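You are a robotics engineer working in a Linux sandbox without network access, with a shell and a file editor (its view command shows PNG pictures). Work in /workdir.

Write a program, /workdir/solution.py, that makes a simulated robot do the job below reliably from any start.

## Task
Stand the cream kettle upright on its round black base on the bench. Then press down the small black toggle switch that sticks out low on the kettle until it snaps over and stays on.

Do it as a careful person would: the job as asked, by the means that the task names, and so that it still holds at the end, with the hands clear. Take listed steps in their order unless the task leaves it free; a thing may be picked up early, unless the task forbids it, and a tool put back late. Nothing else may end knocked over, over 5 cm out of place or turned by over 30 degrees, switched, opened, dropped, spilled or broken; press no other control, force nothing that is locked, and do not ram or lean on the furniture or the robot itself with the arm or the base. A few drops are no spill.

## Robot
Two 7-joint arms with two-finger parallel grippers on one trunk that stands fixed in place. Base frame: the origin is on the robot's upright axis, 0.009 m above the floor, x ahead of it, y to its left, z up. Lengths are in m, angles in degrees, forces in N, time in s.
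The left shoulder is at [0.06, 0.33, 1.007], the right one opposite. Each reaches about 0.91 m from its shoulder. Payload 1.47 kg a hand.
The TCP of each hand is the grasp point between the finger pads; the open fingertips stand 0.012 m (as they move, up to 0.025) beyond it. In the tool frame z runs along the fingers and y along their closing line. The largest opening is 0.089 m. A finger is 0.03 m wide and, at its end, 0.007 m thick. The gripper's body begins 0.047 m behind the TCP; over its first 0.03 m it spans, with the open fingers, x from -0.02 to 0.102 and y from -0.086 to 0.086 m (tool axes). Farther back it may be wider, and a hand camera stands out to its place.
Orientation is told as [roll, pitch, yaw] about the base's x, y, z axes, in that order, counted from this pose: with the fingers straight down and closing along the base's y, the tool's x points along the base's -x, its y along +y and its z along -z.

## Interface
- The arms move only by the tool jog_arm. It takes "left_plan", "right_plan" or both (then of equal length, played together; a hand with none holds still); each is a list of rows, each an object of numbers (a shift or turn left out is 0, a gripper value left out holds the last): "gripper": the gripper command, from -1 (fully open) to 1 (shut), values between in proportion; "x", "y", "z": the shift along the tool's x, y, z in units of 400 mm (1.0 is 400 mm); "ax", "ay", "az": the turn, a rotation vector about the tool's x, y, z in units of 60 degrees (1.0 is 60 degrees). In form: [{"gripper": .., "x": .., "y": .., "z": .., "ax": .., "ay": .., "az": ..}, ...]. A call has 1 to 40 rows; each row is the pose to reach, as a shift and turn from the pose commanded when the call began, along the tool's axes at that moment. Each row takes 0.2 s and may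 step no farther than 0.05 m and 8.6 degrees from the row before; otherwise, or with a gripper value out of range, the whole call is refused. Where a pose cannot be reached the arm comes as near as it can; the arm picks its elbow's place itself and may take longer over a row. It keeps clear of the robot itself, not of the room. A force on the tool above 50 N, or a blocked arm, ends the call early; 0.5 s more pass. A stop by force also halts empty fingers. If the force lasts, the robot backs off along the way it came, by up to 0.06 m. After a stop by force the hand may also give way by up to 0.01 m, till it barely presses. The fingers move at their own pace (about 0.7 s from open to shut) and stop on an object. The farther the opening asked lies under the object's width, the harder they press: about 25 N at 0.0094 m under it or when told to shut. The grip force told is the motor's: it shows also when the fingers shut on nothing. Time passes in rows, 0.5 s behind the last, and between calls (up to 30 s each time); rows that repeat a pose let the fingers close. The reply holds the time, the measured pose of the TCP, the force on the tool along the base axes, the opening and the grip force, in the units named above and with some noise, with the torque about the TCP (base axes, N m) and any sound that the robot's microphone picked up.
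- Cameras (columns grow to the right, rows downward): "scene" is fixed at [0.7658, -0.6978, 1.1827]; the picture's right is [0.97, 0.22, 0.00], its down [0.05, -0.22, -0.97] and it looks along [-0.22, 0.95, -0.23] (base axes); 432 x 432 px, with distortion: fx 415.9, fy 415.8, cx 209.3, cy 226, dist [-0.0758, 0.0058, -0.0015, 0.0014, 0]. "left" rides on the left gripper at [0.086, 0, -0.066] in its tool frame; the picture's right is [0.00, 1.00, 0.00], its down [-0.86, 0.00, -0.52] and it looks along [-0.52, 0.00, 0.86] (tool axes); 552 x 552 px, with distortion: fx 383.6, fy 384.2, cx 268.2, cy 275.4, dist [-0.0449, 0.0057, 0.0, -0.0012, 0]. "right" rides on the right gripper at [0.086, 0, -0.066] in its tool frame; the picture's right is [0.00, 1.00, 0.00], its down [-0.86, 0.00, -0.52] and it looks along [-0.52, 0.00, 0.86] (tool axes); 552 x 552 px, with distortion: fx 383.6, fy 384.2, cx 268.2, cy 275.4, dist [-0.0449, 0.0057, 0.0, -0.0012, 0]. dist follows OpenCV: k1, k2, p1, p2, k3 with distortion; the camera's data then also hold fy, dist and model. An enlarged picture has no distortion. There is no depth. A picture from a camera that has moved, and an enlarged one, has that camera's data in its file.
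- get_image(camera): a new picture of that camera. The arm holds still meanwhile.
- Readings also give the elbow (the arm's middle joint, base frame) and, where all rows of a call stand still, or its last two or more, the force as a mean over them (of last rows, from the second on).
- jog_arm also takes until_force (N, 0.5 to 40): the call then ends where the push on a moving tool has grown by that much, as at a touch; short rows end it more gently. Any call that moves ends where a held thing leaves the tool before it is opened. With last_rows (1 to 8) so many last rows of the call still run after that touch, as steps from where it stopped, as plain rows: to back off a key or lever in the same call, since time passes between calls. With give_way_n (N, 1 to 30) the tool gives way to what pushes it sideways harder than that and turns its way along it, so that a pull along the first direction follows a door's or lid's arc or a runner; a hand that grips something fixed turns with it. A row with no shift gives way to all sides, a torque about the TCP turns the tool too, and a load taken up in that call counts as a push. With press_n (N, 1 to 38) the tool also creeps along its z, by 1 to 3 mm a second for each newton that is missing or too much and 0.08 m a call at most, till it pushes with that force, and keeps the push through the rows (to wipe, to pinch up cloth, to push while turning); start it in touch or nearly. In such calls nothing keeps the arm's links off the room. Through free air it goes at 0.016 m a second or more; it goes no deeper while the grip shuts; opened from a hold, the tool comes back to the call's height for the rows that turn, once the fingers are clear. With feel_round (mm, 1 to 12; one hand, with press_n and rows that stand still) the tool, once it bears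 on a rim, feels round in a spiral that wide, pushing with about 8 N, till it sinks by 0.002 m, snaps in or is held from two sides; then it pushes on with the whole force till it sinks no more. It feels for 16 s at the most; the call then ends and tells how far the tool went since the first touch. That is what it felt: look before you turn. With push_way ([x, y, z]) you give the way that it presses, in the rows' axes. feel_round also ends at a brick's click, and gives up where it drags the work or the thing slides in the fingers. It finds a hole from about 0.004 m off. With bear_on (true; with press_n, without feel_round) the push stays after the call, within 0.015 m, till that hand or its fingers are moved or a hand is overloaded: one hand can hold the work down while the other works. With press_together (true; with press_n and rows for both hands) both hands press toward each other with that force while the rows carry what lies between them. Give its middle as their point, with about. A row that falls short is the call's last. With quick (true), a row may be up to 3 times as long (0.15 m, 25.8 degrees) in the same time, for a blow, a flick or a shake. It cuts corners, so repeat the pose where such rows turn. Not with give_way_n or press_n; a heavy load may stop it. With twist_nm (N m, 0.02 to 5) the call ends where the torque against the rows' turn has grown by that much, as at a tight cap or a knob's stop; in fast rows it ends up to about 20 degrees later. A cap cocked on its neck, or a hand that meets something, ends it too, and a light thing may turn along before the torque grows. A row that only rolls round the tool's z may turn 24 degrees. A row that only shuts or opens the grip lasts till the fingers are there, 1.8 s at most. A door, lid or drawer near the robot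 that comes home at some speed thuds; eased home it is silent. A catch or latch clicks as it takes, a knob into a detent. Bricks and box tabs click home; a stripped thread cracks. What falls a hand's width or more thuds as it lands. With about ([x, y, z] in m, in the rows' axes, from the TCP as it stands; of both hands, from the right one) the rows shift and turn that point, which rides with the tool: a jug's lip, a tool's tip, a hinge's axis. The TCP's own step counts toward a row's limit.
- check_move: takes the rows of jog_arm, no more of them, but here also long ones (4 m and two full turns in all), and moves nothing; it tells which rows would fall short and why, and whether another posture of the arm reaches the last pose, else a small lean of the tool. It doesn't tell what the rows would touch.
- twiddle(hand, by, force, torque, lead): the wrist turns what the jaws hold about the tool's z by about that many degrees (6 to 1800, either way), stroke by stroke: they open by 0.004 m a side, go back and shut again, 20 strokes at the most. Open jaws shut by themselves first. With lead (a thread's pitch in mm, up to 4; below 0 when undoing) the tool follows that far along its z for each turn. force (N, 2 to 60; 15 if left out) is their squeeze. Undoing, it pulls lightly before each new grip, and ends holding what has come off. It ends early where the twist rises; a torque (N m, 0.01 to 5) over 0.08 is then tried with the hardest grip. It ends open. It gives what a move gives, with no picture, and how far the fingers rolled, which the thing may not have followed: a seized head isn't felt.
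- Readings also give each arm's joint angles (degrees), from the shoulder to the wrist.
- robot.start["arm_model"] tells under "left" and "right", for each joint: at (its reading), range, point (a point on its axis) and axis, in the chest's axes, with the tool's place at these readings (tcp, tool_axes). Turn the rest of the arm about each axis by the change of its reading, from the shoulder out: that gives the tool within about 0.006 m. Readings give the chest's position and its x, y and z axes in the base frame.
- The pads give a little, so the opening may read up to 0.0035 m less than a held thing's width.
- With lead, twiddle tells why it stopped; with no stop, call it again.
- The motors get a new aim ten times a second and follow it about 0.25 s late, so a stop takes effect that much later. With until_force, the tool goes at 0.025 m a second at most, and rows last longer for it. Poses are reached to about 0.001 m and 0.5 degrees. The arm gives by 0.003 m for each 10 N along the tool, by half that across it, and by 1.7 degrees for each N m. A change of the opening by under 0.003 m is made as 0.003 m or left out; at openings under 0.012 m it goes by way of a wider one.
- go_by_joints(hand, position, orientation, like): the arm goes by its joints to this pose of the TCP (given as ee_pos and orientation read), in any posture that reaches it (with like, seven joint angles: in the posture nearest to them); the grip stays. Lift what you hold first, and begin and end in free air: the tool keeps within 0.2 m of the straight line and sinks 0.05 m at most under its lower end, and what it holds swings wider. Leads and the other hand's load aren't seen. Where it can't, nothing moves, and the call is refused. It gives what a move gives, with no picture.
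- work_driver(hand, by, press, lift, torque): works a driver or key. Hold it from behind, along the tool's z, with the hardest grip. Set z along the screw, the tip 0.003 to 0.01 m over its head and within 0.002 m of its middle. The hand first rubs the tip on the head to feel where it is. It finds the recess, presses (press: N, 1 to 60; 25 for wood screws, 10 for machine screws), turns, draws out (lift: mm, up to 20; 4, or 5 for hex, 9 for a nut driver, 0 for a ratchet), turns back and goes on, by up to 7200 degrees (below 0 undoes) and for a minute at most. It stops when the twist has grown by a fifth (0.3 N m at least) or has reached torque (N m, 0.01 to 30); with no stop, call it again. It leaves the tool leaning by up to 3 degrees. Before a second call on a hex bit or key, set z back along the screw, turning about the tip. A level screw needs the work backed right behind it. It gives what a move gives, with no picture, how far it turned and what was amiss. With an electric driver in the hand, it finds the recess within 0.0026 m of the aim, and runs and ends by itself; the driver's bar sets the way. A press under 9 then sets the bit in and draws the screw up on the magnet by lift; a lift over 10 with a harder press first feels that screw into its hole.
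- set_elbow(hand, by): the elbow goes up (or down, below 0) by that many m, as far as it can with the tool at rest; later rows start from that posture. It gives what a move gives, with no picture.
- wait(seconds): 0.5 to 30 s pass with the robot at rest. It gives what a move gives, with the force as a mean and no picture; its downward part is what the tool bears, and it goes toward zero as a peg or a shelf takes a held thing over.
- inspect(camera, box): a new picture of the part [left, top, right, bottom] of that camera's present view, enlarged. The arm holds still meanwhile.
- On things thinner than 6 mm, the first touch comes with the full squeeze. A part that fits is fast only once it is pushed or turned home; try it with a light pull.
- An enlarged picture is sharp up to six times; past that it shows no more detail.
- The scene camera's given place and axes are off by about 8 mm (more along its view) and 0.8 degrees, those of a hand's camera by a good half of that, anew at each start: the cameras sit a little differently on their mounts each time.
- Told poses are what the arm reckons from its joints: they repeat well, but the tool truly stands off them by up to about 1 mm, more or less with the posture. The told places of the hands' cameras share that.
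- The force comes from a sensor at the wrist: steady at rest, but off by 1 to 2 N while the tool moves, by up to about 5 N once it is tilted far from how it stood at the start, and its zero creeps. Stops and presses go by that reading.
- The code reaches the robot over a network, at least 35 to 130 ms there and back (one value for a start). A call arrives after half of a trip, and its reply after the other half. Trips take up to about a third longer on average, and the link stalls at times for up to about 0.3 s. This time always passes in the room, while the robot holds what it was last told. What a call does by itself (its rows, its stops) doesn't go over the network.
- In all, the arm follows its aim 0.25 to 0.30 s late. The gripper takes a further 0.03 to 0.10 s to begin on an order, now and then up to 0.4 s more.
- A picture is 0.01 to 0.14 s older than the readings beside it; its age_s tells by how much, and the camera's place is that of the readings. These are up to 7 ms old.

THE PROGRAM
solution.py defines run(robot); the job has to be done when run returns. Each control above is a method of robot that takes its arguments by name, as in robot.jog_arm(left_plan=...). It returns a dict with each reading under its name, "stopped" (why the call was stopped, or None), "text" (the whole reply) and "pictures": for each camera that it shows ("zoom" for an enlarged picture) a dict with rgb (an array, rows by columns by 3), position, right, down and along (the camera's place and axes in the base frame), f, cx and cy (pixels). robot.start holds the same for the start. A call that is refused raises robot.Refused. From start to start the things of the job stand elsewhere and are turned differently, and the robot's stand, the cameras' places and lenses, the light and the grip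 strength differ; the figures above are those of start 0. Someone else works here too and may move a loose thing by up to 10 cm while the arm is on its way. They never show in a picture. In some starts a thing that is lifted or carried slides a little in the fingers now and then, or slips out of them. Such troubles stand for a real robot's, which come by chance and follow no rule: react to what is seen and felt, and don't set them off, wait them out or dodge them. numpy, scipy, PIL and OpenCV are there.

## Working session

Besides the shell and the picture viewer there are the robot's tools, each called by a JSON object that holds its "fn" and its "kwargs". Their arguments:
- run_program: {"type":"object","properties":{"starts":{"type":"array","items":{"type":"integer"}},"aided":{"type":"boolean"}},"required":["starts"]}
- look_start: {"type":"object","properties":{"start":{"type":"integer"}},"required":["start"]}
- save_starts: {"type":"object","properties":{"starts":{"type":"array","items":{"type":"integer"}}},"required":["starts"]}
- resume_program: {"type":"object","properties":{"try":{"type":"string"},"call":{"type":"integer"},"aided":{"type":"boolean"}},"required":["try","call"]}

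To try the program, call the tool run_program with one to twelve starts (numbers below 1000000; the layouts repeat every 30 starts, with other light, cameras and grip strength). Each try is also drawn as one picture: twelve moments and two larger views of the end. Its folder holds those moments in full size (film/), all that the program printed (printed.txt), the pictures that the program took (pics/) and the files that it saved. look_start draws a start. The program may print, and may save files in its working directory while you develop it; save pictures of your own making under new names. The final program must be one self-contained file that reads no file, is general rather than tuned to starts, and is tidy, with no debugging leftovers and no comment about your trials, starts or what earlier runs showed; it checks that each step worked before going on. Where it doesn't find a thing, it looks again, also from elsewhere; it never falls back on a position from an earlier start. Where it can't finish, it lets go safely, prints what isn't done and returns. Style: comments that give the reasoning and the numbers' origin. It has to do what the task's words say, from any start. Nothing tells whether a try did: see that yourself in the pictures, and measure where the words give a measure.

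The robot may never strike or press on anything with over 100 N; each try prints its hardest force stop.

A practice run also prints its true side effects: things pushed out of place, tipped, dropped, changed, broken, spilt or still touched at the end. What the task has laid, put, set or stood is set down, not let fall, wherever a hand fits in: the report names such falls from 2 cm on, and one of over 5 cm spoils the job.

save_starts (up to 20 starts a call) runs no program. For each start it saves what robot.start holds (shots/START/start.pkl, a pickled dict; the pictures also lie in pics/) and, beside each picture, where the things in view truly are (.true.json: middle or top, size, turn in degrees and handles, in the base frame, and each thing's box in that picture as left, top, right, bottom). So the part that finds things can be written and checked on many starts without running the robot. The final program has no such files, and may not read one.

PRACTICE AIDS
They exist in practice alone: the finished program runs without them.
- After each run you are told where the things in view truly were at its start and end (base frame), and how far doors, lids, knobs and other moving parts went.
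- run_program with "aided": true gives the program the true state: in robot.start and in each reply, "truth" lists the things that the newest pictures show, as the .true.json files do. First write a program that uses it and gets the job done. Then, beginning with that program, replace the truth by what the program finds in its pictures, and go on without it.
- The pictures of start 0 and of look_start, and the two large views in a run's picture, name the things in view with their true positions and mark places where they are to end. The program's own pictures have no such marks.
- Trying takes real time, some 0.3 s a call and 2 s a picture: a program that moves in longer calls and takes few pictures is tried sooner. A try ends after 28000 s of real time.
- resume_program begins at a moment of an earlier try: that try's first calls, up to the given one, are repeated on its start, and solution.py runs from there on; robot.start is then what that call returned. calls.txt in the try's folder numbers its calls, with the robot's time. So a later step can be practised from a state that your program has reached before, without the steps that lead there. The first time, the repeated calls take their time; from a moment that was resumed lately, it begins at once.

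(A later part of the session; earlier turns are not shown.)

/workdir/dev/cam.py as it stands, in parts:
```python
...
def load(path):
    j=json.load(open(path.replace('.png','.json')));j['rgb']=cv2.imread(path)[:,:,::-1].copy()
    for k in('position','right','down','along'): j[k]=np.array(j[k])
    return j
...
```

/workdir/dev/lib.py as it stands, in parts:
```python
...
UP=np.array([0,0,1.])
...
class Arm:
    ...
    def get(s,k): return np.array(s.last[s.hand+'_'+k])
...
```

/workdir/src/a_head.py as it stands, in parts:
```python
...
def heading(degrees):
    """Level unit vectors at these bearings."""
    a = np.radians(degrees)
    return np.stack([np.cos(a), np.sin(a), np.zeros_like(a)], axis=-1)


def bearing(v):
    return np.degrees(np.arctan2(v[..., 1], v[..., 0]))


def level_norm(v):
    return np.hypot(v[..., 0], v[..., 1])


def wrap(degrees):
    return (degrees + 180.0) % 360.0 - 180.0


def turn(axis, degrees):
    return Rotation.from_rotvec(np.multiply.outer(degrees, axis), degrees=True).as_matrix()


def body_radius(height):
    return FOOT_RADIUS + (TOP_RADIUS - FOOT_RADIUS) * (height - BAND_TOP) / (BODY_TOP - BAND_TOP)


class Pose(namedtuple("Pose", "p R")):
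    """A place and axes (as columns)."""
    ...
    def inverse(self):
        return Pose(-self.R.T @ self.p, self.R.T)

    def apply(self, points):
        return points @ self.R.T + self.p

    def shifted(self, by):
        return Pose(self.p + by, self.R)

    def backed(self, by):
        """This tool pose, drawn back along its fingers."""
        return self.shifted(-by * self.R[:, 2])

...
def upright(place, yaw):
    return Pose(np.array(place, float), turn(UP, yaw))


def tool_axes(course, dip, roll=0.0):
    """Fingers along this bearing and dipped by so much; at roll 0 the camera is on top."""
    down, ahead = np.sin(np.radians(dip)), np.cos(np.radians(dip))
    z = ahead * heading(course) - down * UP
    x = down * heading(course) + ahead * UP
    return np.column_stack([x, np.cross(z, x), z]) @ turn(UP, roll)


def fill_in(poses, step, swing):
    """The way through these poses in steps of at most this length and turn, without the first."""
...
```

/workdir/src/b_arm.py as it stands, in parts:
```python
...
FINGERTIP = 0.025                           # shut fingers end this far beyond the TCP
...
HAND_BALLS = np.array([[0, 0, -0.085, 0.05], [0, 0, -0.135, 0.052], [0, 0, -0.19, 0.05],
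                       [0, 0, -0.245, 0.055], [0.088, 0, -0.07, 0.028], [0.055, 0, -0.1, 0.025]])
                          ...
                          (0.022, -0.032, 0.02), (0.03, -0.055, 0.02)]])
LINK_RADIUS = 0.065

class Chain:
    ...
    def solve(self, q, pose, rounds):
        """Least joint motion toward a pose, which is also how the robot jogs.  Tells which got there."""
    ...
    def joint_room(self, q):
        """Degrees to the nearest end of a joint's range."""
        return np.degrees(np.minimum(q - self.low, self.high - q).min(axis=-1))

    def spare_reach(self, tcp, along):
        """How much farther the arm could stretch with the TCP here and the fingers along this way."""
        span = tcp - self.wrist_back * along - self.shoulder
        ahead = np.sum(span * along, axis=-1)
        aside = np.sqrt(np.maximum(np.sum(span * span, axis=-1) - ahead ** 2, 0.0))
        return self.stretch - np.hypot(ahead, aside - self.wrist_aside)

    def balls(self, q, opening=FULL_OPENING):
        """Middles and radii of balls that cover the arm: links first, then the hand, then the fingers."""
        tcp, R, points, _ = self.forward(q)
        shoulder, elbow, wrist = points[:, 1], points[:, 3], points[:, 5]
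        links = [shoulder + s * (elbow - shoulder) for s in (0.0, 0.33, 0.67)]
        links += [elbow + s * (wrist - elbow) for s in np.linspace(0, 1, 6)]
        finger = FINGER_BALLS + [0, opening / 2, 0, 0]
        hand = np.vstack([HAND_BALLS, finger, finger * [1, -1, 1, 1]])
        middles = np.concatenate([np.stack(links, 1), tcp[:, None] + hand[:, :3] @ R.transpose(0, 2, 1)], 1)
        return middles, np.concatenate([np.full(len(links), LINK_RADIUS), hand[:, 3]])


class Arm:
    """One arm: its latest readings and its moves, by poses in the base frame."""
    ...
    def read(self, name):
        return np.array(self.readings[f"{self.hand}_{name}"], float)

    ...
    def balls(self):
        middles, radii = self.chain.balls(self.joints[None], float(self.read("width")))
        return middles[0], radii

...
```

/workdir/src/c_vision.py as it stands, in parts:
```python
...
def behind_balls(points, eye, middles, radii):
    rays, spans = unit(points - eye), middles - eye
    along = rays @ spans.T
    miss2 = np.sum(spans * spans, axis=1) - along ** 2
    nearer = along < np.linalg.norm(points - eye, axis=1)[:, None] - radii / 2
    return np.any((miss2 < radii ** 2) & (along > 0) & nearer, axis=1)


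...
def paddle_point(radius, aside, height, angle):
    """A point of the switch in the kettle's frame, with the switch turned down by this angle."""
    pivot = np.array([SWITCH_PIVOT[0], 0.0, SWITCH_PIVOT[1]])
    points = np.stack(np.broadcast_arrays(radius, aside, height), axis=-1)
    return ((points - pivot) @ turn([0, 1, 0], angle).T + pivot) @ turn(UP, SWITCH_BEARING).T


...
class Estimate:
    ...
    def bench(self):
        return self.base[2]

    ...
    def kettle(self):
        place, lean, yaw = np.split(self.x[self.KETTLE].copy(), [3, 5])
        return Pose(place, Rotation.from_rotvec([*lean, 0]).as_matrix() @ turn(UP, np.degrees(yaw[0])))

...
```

```bash
cd /workdir && cat > src/d_plan.py <<'E'
# ---------------------------------------------------------------- planning

# The pinch on the top bar lies as near the body as a 0.03 m finger gets past the lid's hinge.
# The bar stays on the pads' front half, because the fingertips fold over one that lies deeper.
GRIP_RADIUS, GRIP_HEIGHT, GRIP_SHORT = 0.085, 0.1785, 0.005
GRIP_SKEW = 15.0                # more, and the finger no longer fits between body and upright
GRIP_OPENING = 0.046            # leaves 0.01 m above and below the bar
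STAND_OFF = 0.08                # the hand takes its last look from this far back
CARRY_HEIGHT = BASE_RIM + 0.012     # clears the base, yet a slip would hardly be a fall
HOVER = 0.35                    # over the bench; swings this high pass over all that stands on it
STOP_GAP = BASE_RADIUS + KETTLE_SPAN    # a stop on the bench keeps this far from the base's middle
PRESS_RADIUS = 0.114            # middle of the paddle
PRESS_EDGE = np.array([-0.015, 0.0, FINGERTIP])     # the shut fingers' lower edge, in the tool frame

CAMERA_PLACE, CAMERA_LEAN = np.array([0.086, 0.0, -0.066]), 31.0    # on the hand, from its description

Carry = namedtuple("Carry", "arm grip goal onto_base")
Route = namedtuple("Route", "hover posture sweep")


def bar_grip(side, skew):
    """The tool in the kettle's frame: level, closing up and down, with the camera outward."""
    radius = GRIP_RADIUS / np.cos(np.radians(skew))
    short = GRIP_SHORT + 0.015 * np.tan(np.radians(abs(skew))) / 2
    return Pose(np.array([radius, 0, GRIP_HEIGHT]), tool_axes(side * (90 - skew), 0, side * 90)).backed(short)


def kettle_gap(points):
    """Distance from the kettle's body, knob, spout and handle; all in its frame."""
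    height = np.minimum(points[..., 2], LID_MIDDLE[2] + LID_AXES[2])
    body = np.hypot(np.maximum(level_norm(points) - body_radius(height), 0), points[..., 2] - height)
    knobs = np.vstack([HANDLE_LINE(np.linspace(0, 0.217, 20)), KNOB_MIDDLE, [0.011 - FOOT_RADIUS, 0, BODY_TOP - 0.01]])
    return np.minimum(body, np.linalg.norm(points[..., None, :] - knobs, axis=-1).min(axis=-1) - TUBE_RADIUS)


def press_poses():
    """Tool poses that touch the paddle and clear the kettle, in its frame, each with a cost."""
    spot = paddle_point(PRESS_RADIUS, 0.0, PADDLE_TOP, 0)
    for aside in range(-90, 91, 15):
        for dip in (35, 45, 55):
            R = tool_axes(SWITCH_BEARING + 180 + aside, dip)
            pose = Pose(spot - R @ PRESS_EDGE, R)
            if np.all(kettle_gap(pose.apply(HAND_BALLS[:, :3])) > HAND_BALLS[:, 3] + 0.012):
                yield pose, 0.3 * (aside / 90) ** 2 + abs(dip - 45) / 100


def strain(arm, tool, places, yaws):
    """Cost of holding the tool so on a kettle at these places and yaws; a whole carry counts 1."""
    axes = turn(UP, yaws)
    tcp, along = places + axes @ tool.p, axes @ tool.R[:, 2]
    spare = arm.chain.spare_reach(tcp, along)
    bend = np.abs(wrap(bearing(along) - bearing(tcp - arm.chain.shoulder)))
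    # The last few centimetres of reach leave no room for corrections, and a hand that points
    # across the arm swings the wrist out wide among the other things.
    return np.where(spare > 0.008, 2 * np.clip(1 - spare / 0.08, 0, None) ** 2 + 0.5 * (bend / 90) ** 4, np.inf)


def carries(arms, kettle, base):
    """The carries that may come next, with the cost of the whole job by way of each; cheapest first."""
    span = level_norm(base - kettle.p)
    # The line between kettle and base is sure to be on the bench.
    shares = np.arange(0, span - STOP_GAP, 0.03) / span
    places = np.vstack([base + BASE_FLOOR * UP, base + (1 - shares[:, None]) * (kettle.p - base) * [1, 1, 0]])
    yaws = np.arange(0, 360, 10.0)
    grips = [(arm, bar_grip(side, skew), 1 + 0.7 * abs(skew) / GRIP_SKEW)
             for arm in arms for side in (1, -1) for skew in (0, GRIP_SKEW, -GRIP_SKEW)]
    strains = [strain(arm, grip, places[:, None], yaws) for arm, grip, _ in grips]

    # What is left to do from each place and yaw: on the base the press, elsewhere further carries.
    rest = np.full((len(places), len(yaws)), np.inf)
    rest[0] = np.min([strain(arm, pose, places[0], yaws) + cost for arm in arms for pose, cost in press_poses()], 0)
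    for _ in range(3):
        onward = [cost + table + np.min(table + rest) for (_, _, cost), table in zip(grips, strains)]
        rest[1:] = np.min(onward, axis=0)[1:]

    swing = np.abs(wrap(yaws - kettle.yaw))
    options = []
    for (arm, grip, cost), table in zip(grips, strains):
        total = cost + strain(arm, grip, kettle.p, kettle.yaw) + table + rest + swing / 400
        for flat in np.argsort(total, axis=None)[:4]:
            place, yaw = np.unravel_index(flat, total.shape)
            if np.isfinite(total[place, yaw]):
                options.append((total[place, yaw], Carry(arm, grip, upright(places[place], yaws[yaw]), place == 0)))
    return sorted(options, key=lambda option: option[0])


def presses(arms, kettle):
    """Arms and tool poses for the press, best first."""
    options = [(strain(arm, pose, kettle.p, kettle.yaw) + cost, arm, pose)
               for arm in arms for pose, cost in press_poses()]
    return [(arm, pose) for cost, arm, pose in sorted(options, key=lambda option: option[0]) if np.isfinite(cost)]


def at_height(pose, height):
    return pose.shifted((height - pose.p[2]) * UP)


def hover_over(arm, pose, bench):
    """Where the hand passes between swinging and jogging: high, and a little nearer to stay in reach."""
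    return at_height(pose, bench + HOVER).shifted(0.05 * heading(bearing(arm.chain.shoulder - pose.p)))


def find_route(arm, hover, steps, kettle, bench):
    """The posture at the hover pose from which the arm gets through these steps with most room, or None.

    A step is a pose of the tool and of the kettle.  The route also holds the balls that the arm sweeps.
    """
    chain = arm.chain
    seeds = np.random.default_rng(0).uniform(0.8 * chain.low, 0.8 * chain.high, (150, 7))
    first, there = chain.solve(np.vstack([arm.joints, chain.rest, seeds]), hover, 40)
    q = first = first[there]
    if not len(first):
        return None

    # Each kind of room counts from 0, which is too tight, to 1, which is plenty.
    rooms, sweep = [], []
    for share in np.linspace(0, 1, 12)[1:]:
        middles, radii = chain.balls(arm.joints + share * (first - arm.joints), GRIP_OPENING)
        rooms += [((kettle_gap(kettle.inverse().apply(middles)) - radii).min(axis=1) - 0.02) / 0.04,
                  ((middles[..., 2] - radii)[:, 2:].min(axis=1) - bench - 0.1) / 0.1]
        sweep.append(middles)
    for tool, carried in steps:
        before, (q, there) = q, chain.solve(q, tool, 6)
        middles, radii = chain.balls(q, GRIP_OPENING)
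        links = middles[:, 2:LINK_BALLS]
        rooms += [np.where(there, (chain.joint_room(q) - 4) / 26, -1),
                  (60 - np.degrees(np.abs(q - before).max(axis=1))) / 40,
                  (kettle_gap(carried.inverse().apply(links)).min(axis=1) - LINK_RADIUS - 0.02) / 0.04,
                  (links[..., 2].min(axis=1) - LINK_RADIUS - bench - 0.06) / 0.08]
        sweep.append(middles)
    room = np.minimum(np.min(rooms, axis=0), (chain.joint_room(first) - 4) / 26)
    # Among roomy postures a near one is best, since it makes the smallest swing.
    score = np.minimum(room, 1.0) - np.degrees(np.abs(first - arm.joints)).mean(axis=1) / 150
    best = np.argmax(np.where(room > 0, score, -np.inf))
    if room[best] <= 0:
        return None
    return Route(hover, first[best], (np.array(sweep)[:, best], radii))


def carry_route(carry, kettle, bench):
    arm, grip, goal, _ = carry
    raised = [upright([*pose.p[:2], bench + CARRY_HEIGHT], pose.yaw) for pose in (kettle, goal)]
    before, after = (kettle @ grip).backed(STAND_OFF), (goal @ grip).backed(STAND_OFF)
    hover = hover_over(arm, before, bench)
    steps = [(tool, kettle) for tool in fill_in([hover, before, kettle @ grip], 0.05, 10)]
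    steps += [(pose @ grip, pose) for pose in fill_in([kettle, *raised, goal], 0.05, 10)]
    steps += [(tool, goal) for tool in fill_in([goal @ grip, after, hover_over(arm, after, bench)], 0.05, 10)]
    return find_route(arm, hover, steps, kettle, bench)


def press_route(arm, touch, kettle, bench):
    before = (kettle @ touch).backed(STAND_OFF)
    hover = hover_over(arm, before.backed(STAND_OFF / 2), bench)
    way = fill_in([hover, before, kettle @ touch, (kettle @ touch).shifted(-0.015 * UP)], 0.05, 10)
    return find_route(arm, hover, [(tool, kettle) for tool in way], kettle, bench)


def lookouts(arm, target, bench, sweep):
    """Tool poses from which this arm's camera sees the target past the other arm's sweep, best first."""
    middles, radii = sweep
    near = np.linalg.norm(middles[:, -1] - target, axis=1) < 0.3
    blockers = middles[near].reshape(-1, 3), np.tile(radii, near.sum())
    marks = target + FOOT_RADIUS * heading(np.arange(0, 360, 45.0))
    ahead = bearing(target - arm.chain.shoulder)
    options = []
    for aside in range(-45, 91, 15):
        for reach in (0.24, 0.31, 0.38):
            eye = arm.chain.shoulder + reach * heading(ahead + arm.side * aside)
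            eye[2] = bench + HOVER + 0.04
            dip = np.degrees(np.arctan2(eye[2] - target[2], level_norm(target - eye)))
            R = tool_axes(bearing(target - eye), dip + CAMERA_LEAN, 180)
            pose = Pose(eye - R @ CAMERA_PLACE, R)
            spans = np.linalg.norm(pose.apply(HAND_BALLS[:, :3])[:, None, None] - middles, axis=-1)
            gap = (spans - radii - HAND_BALLS[:, 3, None, None]).min()
            if gap > 0.08:
                hidden = behind_balls(marks, eye, *blockers).mean()
                options.append((np.linalg.norm(target - eye) + 0.3 * hidden - min(gap, 0.2), pose))
    return [pose for _, pose in sorted(options, key=lambda option: option[0])]


E
sed -i 's/^LINK_RADIUS = 0.065/LINK_BALLS, LINK_RADIUS = 9, 0.065/; s/np.full(len(links), LINK_RADIUS)/np.full(LINK_BALLS, LINK_RADIUS)/' src/b_arm.py
cat > dev/tp.py <<'E'
import sys,glob,json,pickle,time,types
import numpy as np
src=''.join(open(f'/workdir/src/{n}.py').read() for n in('a_head','b_arm','c_vision','d_plan'));exec(src)
np.set_printoptions(precision=2,suppress=True,linewidth=200)
def things(s):
    T={}
    for f in glob.glob(f'shots/{s}/pics/*.true.json'):
        for t in json.load(open(f))['things']: T[t['name']+('_goal' if 'top' in t else '')]=t
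    return T
def true(s):
    T=things(s)
    k=T['kettle'];c=np.array(k['centre'])-0.0316*heading(k['yaw']);c[2]=k['foot_top_z'][0];b=np.array(T['kettle base_goal']['top']);b[2]=c[2]
    return c,k['yaw'],b
def setup(s):
    st=pickle.load(open(f'shots/{s}/start.pkl','rb'));rb=types.SimpleNamespace(start=st);rd=dict(st);arms=[Arm(rb,h,rd) for h in HANDS]
    return st,arms
def clearance(T,sweep):
    m,r=sweep;out=[]
    for n,t in T.items():
        if n.startswith('kettle') or 'size' not in t or 'centre' not in t or len(t['size'])<3: continue
        P=upright(t['centre'],t.get('yaw',0)).inverse().apply(m)
        d=np.linalg.norm(np.maximum(np.abs(P)-np.array(t['size'])/2,0),axis=-1)-r
        out.append((round(float(d.min()),3),n))
    return sorted(out)[:1]
if __name__=='__main__':
  print(len(list(press_poses())),'press poses')
  for s in (map(int,sys.argv[1:]) if len(sys.argv)>1 else range(30)):
    st,arms=setup(s);c,yaw,b=true(s);k=upright(c,yaw);T=things(s);print(s,c,round(yaw),b[:2])
    for stage in range(4):
        t=time.time()
        for i,(cost,carry) in enumerate(carries(arms,k,b)):
            r=carry_route(carry,k,b[2])
            if r: break
        else: print('   NO CARRY');break
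        o=[a for a in arms if a is not carry.arm][0];L=lookouts(o,carry.goal.p,b[2],r.sweep)
        print('   %s opt%d cost %.2f course %d goal'%(carry.arm.hand,i,cost,round(float(bearing(carry.grip.R[:,2])))),carry.goal.p[:2],round(carry.goal.yaw),np.degrees(r.posture).round(),clearance(T,r.sweep),'look',L[0].p if L else None,'%.1fs'%(time.time()-t))
        k=carry.goal
        if carry.onto_base:
            for i,(arm,touch) in enumerate(presses(arms,k)):
                r=press_route(arm,touch,k,b[2])
                if r: break
            z=touch.R[:,2]
            print('   press',arm.hand,'opt',i,'aside %d dip %d'%(round(wrap(bearing(z)-SWITCH_BEARING-180)),round(-np.degrees(np.arcsin(z[2])))),np.degrees(r.posture).round(),clearance(T,r.sweep));break
E
OMP_NUM_THREADS=1 python3 dev/tp.py
```

```text
26 press poses
0 [0.74 0.16 0.84] -40 [ 0.68 -0.14]
   right opt0 cost 1.34 course 90 goal [ 0.68 -0.14] -50 [ 34.  16. -12.  93. 125.  33. -36.] [] look [0.48 0.29 1.21] 0.3s
   press right opt 0 aside -30 dip 45 [ 44. -38. -39. 123.   3.  49. -37.] []
1 [0.77 0.08 0.85] -171 [ 0.75 -0.17]
   left opt0 cost 1.11 course 90 goal [ 0.75 -0.17] -170 [ 36.  20. -54.  99. 102. 102. 160.] [] look [ 0.46 -0.3   1.2 ] 0.2s
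   press left opt 0 aside 0 dip 45 [ 62.  -4. -34. 101.  21.  41. -33.] []
2 [0.7  0.21 0.85] -114 [ 0.71 -0.12]
   left opt0 cost 1.01 course 90 goal [ 0.71 -0.12] -110 [-91. -60.  60. 139. -40. -81.  -6.] [] look [ 0.41 -0.5   1.22] 0.2s
   press right opt 0 aside 0 dip 45 [ 48. -40. -15. 130. -34.  49.  36.] []
3 [0.77 0.3  0.85] -127 [ 0.64 -0.04]
   left opt0 cost 1.02 course 90 goal [ 0.64 -0.04] -130 [  84.  -63.  -72.  137.  -22.  -11. -127.] [] look [ 0.49 -0.27  1.2 ] 0.3s
   press left opt 0 aside 0 dip 45 [ 53. -30.   1. 123. -35.  57.  56.] []
4 [0.88 0.2  0.85] -101 [ 0.91 -0.2 ]
   left opt0 cost 3.50 course 90 goal [0.89 0.05] -120 [-109.  -61.   79.  106.  -32.  -50.    2.] [] look [ 0.52 -0.29  1.22] 0.2s
   right opt0 cost 2.04 course 105 goal [ 0.91 -0.2 ] -120 [  57.   22.  -26.   87.  -96.   48. -157.] [] look [0.51 0.24 1.23] 0.2s
   press right opt 0 aside 0 dip 45 [-37.  -6.  48. 103.  -7.  37.  16.] []
5 [0.7  0.15 0.85] -156 [ 0.78 -0.13]
   left opt0 cost 1.05 course 90 goal [ 0.78 -0.13] -150 [ 26. -16. -33. 128.  89.  70. 154.] [(0.068, 'lid')] look [ 0.51 -0.36  1.2 ] 0.2s
   press left opt 0 aside 0 dip 45 [-16. -10.  46. 107.   8.  35.  -2.] [(0.202, 'lid')]
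6 [0.8  0.04 0.85] -173 [ 0.85 -0.23]
   right opt0 cost 2.02 course -105 goal [ 0.85 -0.23] 170 [ 35.  24. -42.  91. 106.  92. 161.] [] look [0.2  0.05 1.23] 0.2s
   press right opt 0 aside 60 dip 45 [ 34.   6. -10.  90. -30.  49.  48.] []
7 [ 0.67 -0.01  0.84] -165 [ 0.73 -0.29]
   right opt0 cost 1.59 course -90 goal [ 0.73 -0.29] 150 [ 27.  27. -46.  88.  98. 125. 160.] [] look [0.48 0.15 1.22] 0.2s
   press right opt 0 aside 60 dip 45 [ 68.   0. -36.  94. -42.  67.  72.] []
8 [ 0.7  -0.06  0.85] 88 [ 0.78 -0.35]
   right opt0 cost 1.35 course -90 goal [ 0.78 -0.35] 140 [  12.   33.   59.   97.   56.  -82. -157.] [] look [0.43 0.43 1.24] 0.3s
   press right opt 0 aside 60 dip 45 [ 65.  24. -55.  74. -19.  66.  61.] []
9 [0.72 0.15 0.85] -69 [ 0.77 -0.3 ]
   right opt0 cost 1.03 course 90 goal [ 0.77 -0.3 ] -70 [-18.  53.  94. 107.  34. -68.   8.] [] look [0.47 0.35 1.23] 0.3s
   press right opt 0 aside -15 dip 45 [ 52. -27. -60. 106.   9.  55. -50.] []
10 [ 0.68 -0.08  0.85] -10 [ 0.7  -0.34]
   right opt0 cost 1.41 course 90 goal [ 0.7  -0.34] -60 [  5.  29. -21.  79.  99.  96. -16.] [] look [0.47 0.13 1.22] 0.2s
   press right opt 0 aside -30 dip 45 [ 41. -37. -52. 114.   1.  55. -45.] []
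11 [0.91 0.2  0.85] -85 [ 0.72 -0.28]
   left opt5 cost 3.49 course 105 goal [ 0.72 -0.28] -170 [ 74.  64. -89.  83. -13.  11. -14.] [(0.099, 'lid')] look [ 0.48 -0.44  1.2 ] 1.4s
   press left opt 0 aside 0 dip 45 [ 92.   5. -55.  94.  20.  39. -22.] [(0.321, 'lid')]
12 [0.66 0.27 0.85] 87 [ 0.73 -0.05]
   left opt3 cost 1.87 course -90 goal [ 0.73 -0.05] 30 [ 74. -54. -48. 153.  38. -52.  20.] [] look [ 0.52 -0.22  1.19] 0.9s
   press right opt 0 aside -90 dip 35 [ 19.  23. -33.  71.  66.  74. -80.] []
13 [0.68 0.18 0.84] -58 [ 0.79 -0.29]
   right opt0 cost 1.06 course 90 goal [ 0.79 -0.29] -60 [-25.  48.  92. 114.  30. -54.  18.] [] look [0.49 0.27 1.22] 0.2s
   press right opt 0 aside -30 dip 45 [ 53. -18. -63. 104.  17.  51. -51.] []
14 [0.76 0.08 0.85] 126 [ 0.7  -0.24]
   right opt1 cost 1.15 course -90 goal [ 0.7  -0.24] 140 [ -23.   41.   87.  115.   28.  -50. -153.] [] look [0.35 0.32 1.23] 0.4s
   press left opt 0 aside 45 dip 45 [ 58.  12. -36.  85.  37.  49. -46.] []
15 [ 0.8  -0.05  0.85] -81 [ 0.58 -0.2 ]
   right opt0 cost 1.01 course 90 goal [ 0.58 -0.2 ] -80 [-40.  51.  97. 113.  34. -63.  10.] [] look [0.34 0.29 1.23] 0.2s
   press right opt 0 aside 0 dip 45 [-66. -53.  15. 129.  58. 102. -84.] []
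16 [0.81 0.11 0.84] 50 [ 0.67 -0.2 ]
   left opt0 cost 1.49 course -90 goal [ 0.67 -0.2 ] 30 [ 15.  12. -19. 100. 115.  49. -29.] [] look [ 0.52 -0.3   1.17] 0.3s
   press right opt 0 aside -90 dip 45 [ 114.  -35. -102.   75.    4.   70.  -59.] []
17 [0.75 0.14 0.85] -13 [ 0.68 -0.17]
   NO CARRY
18 [0.62 0.29 0.84] -74 [ 0.85 -0.09]
   right opt0 cost 1.02 course 90 goal [ 0.85 -0.09] -80 [ 24.  42.  63.  88.  48. -77.  17.] [] look [0.38 0.52 1.23] 0.2s
   press right opt 0 aside 0 dip 45 [ 37.  -4. -33. 101.  31.  49. -50.] []
19 [0.69 0.23 0.85] 37 [ 0.79 -0.12]
   NO CARRY
20 [0.88 0.08 0.85] -164 [ 0.69 -0.17]
   left opt0 cost 1.38 course 90 goal [ 0.69 -0.17] -160 [ 132.  -82.  -75.   84.  -14.   39. -154.] [] look [ 0.5  -0.36  1.2 ] 0.2s
   press left opt 0 aside 0 dip 45 [ 60. -17. -21. 116.  -8.  35.   3.] []
21 [0.69 0.08 0.85] -75 [ 0.62 -0.23]
   right opt0 cost 1.02 course 90 goal [ 0.62 -0.23] -80 [-26.  55. 102. 118.  35. -79.   7.] [] look [0.42 0.42 1.23] 0.2s
   press right opt 0 aside -15 dip 45 [-60. -56.  17. 133.  57.  86. -69.] []
22 [0.62 0.17 0.84] -35 [ 0.61 -0.14]
   right opt0 cost 1.08 course 90 goal [ 0.61 -0.14] -50 [ 42.  -1. -14. 114. 126.  35. -42.] [] look [0.36 0.26 1.21] 0.3s
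   press right opt 0 aside -30 dip 45 [ 35. -48. -30. 131.   2.  53. -35.] []
23 [ 0.77 -0.    0.86] 173 [ 0.67 -0.23]
   right opt0 cost 1.18 course -90 goal [ 0.67 -0.23] 150 [ 36.  18. -44.  96. 102.  94. 161.] [] look [0.36 0.19 1.23] 0.2s
   press left opt 0 aside 15 dip 45 [ 35.  11. -17.  80.  43.  67. -66.] []
24 [0.69 0.19 0.85] 109 [ 0.63 -0.15]
   left opt0 cost 1.24 course -90 goal [ 0.63 -0.15] 110 [  36.  -32.   -9.  142. -112.   52. -154.] [(0.111, 'lid')] look [ 0.49 -0.33  1.19] 0.2s
   press left opt 0 aside 60 dip 45 [ 15.  10.   1.  81.  39.  65. -64.] [(0.279, 'lid')]
25 [0.59 0.21 0.85] 174 [ 0.84 -0.02]
   right opt0 cost 1.15 course -90 goal [ 0.84 -0.02] 160 [ 28.  -6.   2. 120. 107.  57. 152.] [(0.235, 'lid')] look [0.49 0.38 1.23] 0.2s
   press left opt 0 aside 45 dip 45 [ 58.  12. -53.  87.  39.  49. -43.] [(0.258, 'lid')]
26 [0.8  0.08 0.85] -119 [ 0.62 -0.21]
   left opt0 cost 1.00 course 90 goal [ 0.62 -0.21] -120 [  83.   56. -102.  117.  -33.  -65.   -6.] [] look [ 0.38 -0.53  1.21] 0.2s
   press right opt 0 aside 0 dip 45 [  55.  -30.   -5.  113.  142.  -69. -125.] []
27 [ 0.72 -0.44  0.84] 37 [ 0.38 -0.66]
   NO CARRY
28 [0.8  0.14 0.84] 170 [ 0.8  -0.23]
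   right opt0 cost 1.51 course -90 goal [ 0.8  -0.23] 160 [ 37.  24. -27.  87. 107.  72. 160.] [(0.157, 'lid')] look [0.37 0.28 1.23] 0.2s
   press right opt 0 aside 60 dip 45 [ 43.   9. -14.  85. -36.  60.  62.] [(0.339, 'lid')]
29 [0.79 0.22 0.85] -137 [ 0.67 -0.15]
   left opt0 cost 1.02 course 90 goal [ 0.67 -0.15] -140 [ 44. -14. -45. 123. 102.  48. 148.] [] look [ 0.46 -0.43  1.21] 0.2s
   press left opt 0 aside 0 dip 45 [ 78. -17. -22. 113. -40.  50.  51.] []
```

```bash
cd /workdir && cat > dev/why.py <<'E'
import sys
args=sys.argv[1:];sys.argv=['x'];__name__='m'
s_=open('dev/tp.py').read().replace(";exec(src)",";src=src.replace('    if room[best] <= 0:\\n','    RR=np.array(rooms);bb=np.argmax(room);j=RR[:,bb].argmin();print(\"      n\",len(first),\"room %.2f\"%room[bb],(\"swing\",j//2,j%2) if j<22 else (\"step\",(j-22)//4,len(steps),[\"joint\",\"jump\",\"kettle\",\"low\"][(j-22)%4]),np.degrees(first[bb]).round())\\n    if room[best] <= 0:\\n');exec(src)")
exec(s_)
for s in map(int,args):
    st,arms=setup(s);c,yaw,b=true(s);k=upright(c,yaw);print(s,c,yaw,b,list(things(s)))
    for cost,carry in carries(arms,k,b)[:10]:
        g=k@carry.grip
        print('  ',carry.arm.hand,'%.2f'%cost,round(float(bearing(carry.grip.R[:,2]))),carry.goal.p,round(carry.goal.yaw),'spare %.3f'%carry.arm.chain.spare_reach(g.p,g.R[:,2]))
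        carry_route(carry,k,b[2])
E
OMP_NUM_THREADS=1 python3 dev/why.py 17 19 27 11 12
```

```text
17 [0.75 0.14 0.85] -13.0 [ 0.68 -0.17  0.85] ['kettle', 'kettle base_goal', 'kettle switch', 'kettle lid', 'kettle base']
19 [0.69 0.23 0.85] 37.0 [ 0.79 -0.12  0.85] ['kettle', 'kettle base_goal', 'kettle switch', 'kettle lid']
   left 2.32 -90 [0.72 0.12 0.85] 110 spare 0.155
      n 108 room -0.10 ('step', np.int64(17), 22, 'low') [-42.  38.  23.  72. -99. -73. 162.]
   left 2.33 -90 [0.71 0.15 0.85] 110 spare 0.155
      n 108 room -0.13 ('step', np.int64(17), 22, 'low') [-42.  38.  23.  72. -99. -73. 162.]
   left 2.35 -90 [0.72 0.12 0.85] 100 spare 0.155
      n 108 room -0.10 ('step', np.int64(16), 21, 'low') [ -50.   41.   37.   72. -108.  -67.  164.]
   left 2.36 -90 [0.7  0.18 0.85] 120 spare 0.155
      n 108 room -0.15 ('step', np.int64(5), 23, 'joint') [-141.  -75.   72.  114.  167.  131.   13.]
   left 2.58 -105 [ 0.79 -0.12  0.87] 130 spare 0.093
      n 78 room -1.00 ('step', np.int64(8), 24, 'joint') [156. -23. 175.  85.  90.  97. -18.]
   left 2.92 -105 [ 0.79 -0.12  0.87] 120 spare 0.093
      n 78 room -1.00 ('step', np.int64(8), 23, 'joint') [156. -23. 175.  85.  90.  97. -18.]
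   left 3.02 -75 [0.72 0.12 0.85] 110 spare 0.196
      n 111 room -0.01 ('step', np.int64(3), 22, 'joint') [ 15.  26. -52. 102. -64. -83. 153.]
   left 3.02 -75 [0.71 0.15 0.85] 110 spare 0.196
      n 111 room -0.07 ('step', np.int64(3), 22, 'joint') [ 18.  28. -57. 102. -62. -86. 154.]
   left 3.03 -75 [0.72 0.12 0.85] 100 spare 0.196
      n 111 room -0.15 ('step', np.int64(16), 21, 'low') [-21.  18.  -6. 104. -75. -70. 146.]
   left 3.07 -75 [0.7  0.18 0.85] 120 spare 0.196
      n 111 room -0.01 ('step', np.int64(3), 23, 'joint') [ 15.  26. -52. 102. -64. -83. 153.]
27 [ 0.72 -0.44  0.84] 37.0 [ 0.38 -0.66  0.84] ['kettle', 'kettle base_goal', 'kettle switch', 'kettle lid', 'kettle base']
   right 1.41 -90 [ 0.38 -0.66  0.86] 90 spare 0.128
      n 95 room -1.00 ('step', np.int64(0), 23, 'joint') [-126.  -61.  106.   57.  151.  -53.  175.]
   right 1.41 -90 [ 0.38 -0.66  0.86] 80 spare 0.128
      n 95 room -1.00 ('step', np.int64(0), 23, 'joint') [-126.  -61.  106.   57.  151.  -53.  175.]
   right 1.42 -90 [ 0.38 -0.66  0.86] 100 spare 0.128
      n 95 room -0.08 ('step', np.int64(22), 23, 'joint') [ -42.   64.  101.  108. -154.  122.   -3.]
   right 1.43 -90 [ 0.38 -0.66  0.86] 70 spare 0.128
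      n 95 room -1.00 ('step', np.int64(0), 23, 'joint') [-126.  -61.  106.   57.  151.  -53.  175.]
   right 2.10 -75 [ 0.38 -0.66  0.86] 80 spare 0.167
      n 100 room -0.15 ('step', np.int64(22), 23, 'joint') [  -2.   25.   32.   97.   67.  -75. -151.]
   right 2.11 -75 [ 0.38 -0.66  0.86] 70 spare 0.167
      n 100 room -0.06 ('step', np.int64(18), 23, 'low') [   1.   25.   28.   97.   68.  -74. -150.]
   right 2.12 -75 [ 0.38 -0.66  0.86] 90 spare 0.167
      n 100 room -0.52 ('swing', np.int64(8), np.int64(0)) [ -59.   69.  110.  123. -153.  107.   -4.]
   right 2.14 -75 [ 0.38 -0.66  0.86] 60 spare 0.167
      n 100 room -0.07 ('step', np.int64(18), 23, 'low') [   7.   23.   20.   98.   70.  -71. -149.]
   right 2.21 -105 [ 0.38 -0.66  0.86] 100 spare 0.068
      n 77 room -0.15 ('step', np.int64(0), 23, 'joint') [ 159.  -74.  -81.   85. -175.  133.  -14.]
   right 2.22 -105 [ 0.38 -0.66  0.86] 90 spare 0.068
      n 77 room -0.15 ('step', np.int64(0), 23, 'joint') [ 159.  -74.  -81.   85. -175.  133.  -14.]
11 [0.91 0.2  0.85] -85.0 [ 0.72 -0.28  0.85] ['kettle', 'kettle base_goal', 'kettle switch', 'lid']
   left 2.41 90 [ 0.72 -0.28  0.87] -160 spare 0.027
      n 102 room -0.25 ('step', np.int64(3), 25, 'low') [ 69.  51. -69.  90.  42. -17. -84.]
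   left 2.43 90 [ 0.72 -0.28  0.87] -170 spare 0.027
      n 102 room -1.00 ('step', np.int64(0), 25, 'joint') [ -25.   96.  119.   95. -175.   75.  -30.]
   left 2.74 90 [ 0.72 -0.28  0.87] -150 spare 0.027
      n 102 room -0.23 ('step', np.int64(3), 25, 'low') [ 70.  51. -70.  91.  39. -16. -80.]
   left 2.78 90 [ 0.72 -0.28  0.87] 180 spare 0.027
      n 102 room -1.00 ('step', np.int64(0), 25, 'joint') [ -25.   96.  119.   95. -175.   75.  -30.]
   left 3.48 105 [ 0.72 -0.28  0.87] 180 spare 0.011
      n 70 room -1.00 ('step', np.int64(13), 25, 'joint') [  -8.   38.   55.   79. -125.   68.   12.]
   left 3.49 105 [ 0.72 -0.28  0.87] -170 spare 0.011
      n 70 room 0.54 ('step', np.int64(19), 25, 'low') [-106.  -61.   92.   83.  -21.   11.   -8.]
   left 3.62 105 [ 0.72 -0.28  0.87] 170 spare 0.011
      n 70 room -1.00 ('step', np.int64(12), 25, 'joint') [  -8.   38.   55.   79. -125.   68.   12.]
   left 3.74 75 [ 0.72 -0.28  0.87] -150 spare 0.021
      n 99 room 0.23 ('step', np.int64(3), 25, 'low') [ -21.   45.   70.   89.   34.  -46. -161.]
   left 3.76 105 [ 0.72 -0.28  0.87] -160 spare 0.011
      n 70 room 0.54 ('step', np.int64(20), 25, 'low') [-106.  -61.   92.   83.  -21.   11.   -8.]
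   left 3.85 75 [ 0.72 -0.28  0.87] -160 spare 0.021
      n 99 room 0.19 ('step', np.int64(18), 25, 'joint') [ -21.   45.   70.   89.   34.  -46. -161.]
12 [0.66 0.27 0.85] 87.0 [ 0.73 -0.05  0.85] ['kettle', 'kettle base_goal', 'kettle switch', 'kettle lid']
   left 1.37 -90 [ 0.73 -0.05  0.86] 120 spare 0.295
      n 100 room -1.00 ('step', np.int64(3), 21, 'joint') [  58.  -64.  -54.  143. -141.   26. -175.]
   left 1.39 -90 [ 0.73 -0.05  0.86] 130 spare 0.295
      n 100 room -1.00 ('step', np.int64(3), 21, 'joint') [  58.  -64.  -54.  143. -141.   26. -175.]
   left 1.41 -90 [ 0.73 -0.05  0.86] 110 spare 0.295
      n 100 room -0.14 ('step', np.int64(3), 21, 'low') [-82. -38.  47. 150. -45. -64. 148.]
   left 1.87 -90 [ 0.73 -0.05  0.86] 30 spare 0.295
      n 100 room 0.23 ('step', np.int64(3), 21, 'low') [ 74. -54. -48. 153.  38. -52.  20.]
   left 1.99 -105 [ 0.73 -0.05  0.86] 130 spare 0.304
      n 98 room -0.15 ('step', np.int64(3), 21, 'low') [ 22. -18. -51. 142. -64. -50. 124.]
   left 2.02 -105 [ 0.73 -0.05  0.86] 120 spare 0.304
      n 98 room -0.15 ('step', np.int64(3), 21, 'low') [ 22. -18. -51. 142. -64. -50. 124.]
   left 2.04 -105 [ 0.73 -0.05  0.86] 140 spare 0.304
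      n 98 room -1.00 ('step', np.int64(3), 21, 'joint') [  61.  -63.  -65.  131. -149.   -0. -175.]
   left 2.09 -105 [ 0.73 -0.05  0.86] 110 spare 0.304
      n 98 room -0.15 ('step', np.int64(3), 21, 'low') [ 22. -18. -51. 142. -64. -50. 124.]
   left 2.18 -75 [ 0.73 -0.05  0.86] 110 spare 0.301
      n 104 room 0.34 ('step', np.int64(5), 21, 'joint') [ -12.  -36.    9.  140. -148.   15. -115.]
   left 2.28 -75 [ 0.73 -0.05  0.86] 120 spare 0.301
      n 104 room 0.23 ('step', np.int64(20), 21, 'joint') [   5.  -36.   -5.  142. -140.   21. -131.]
```

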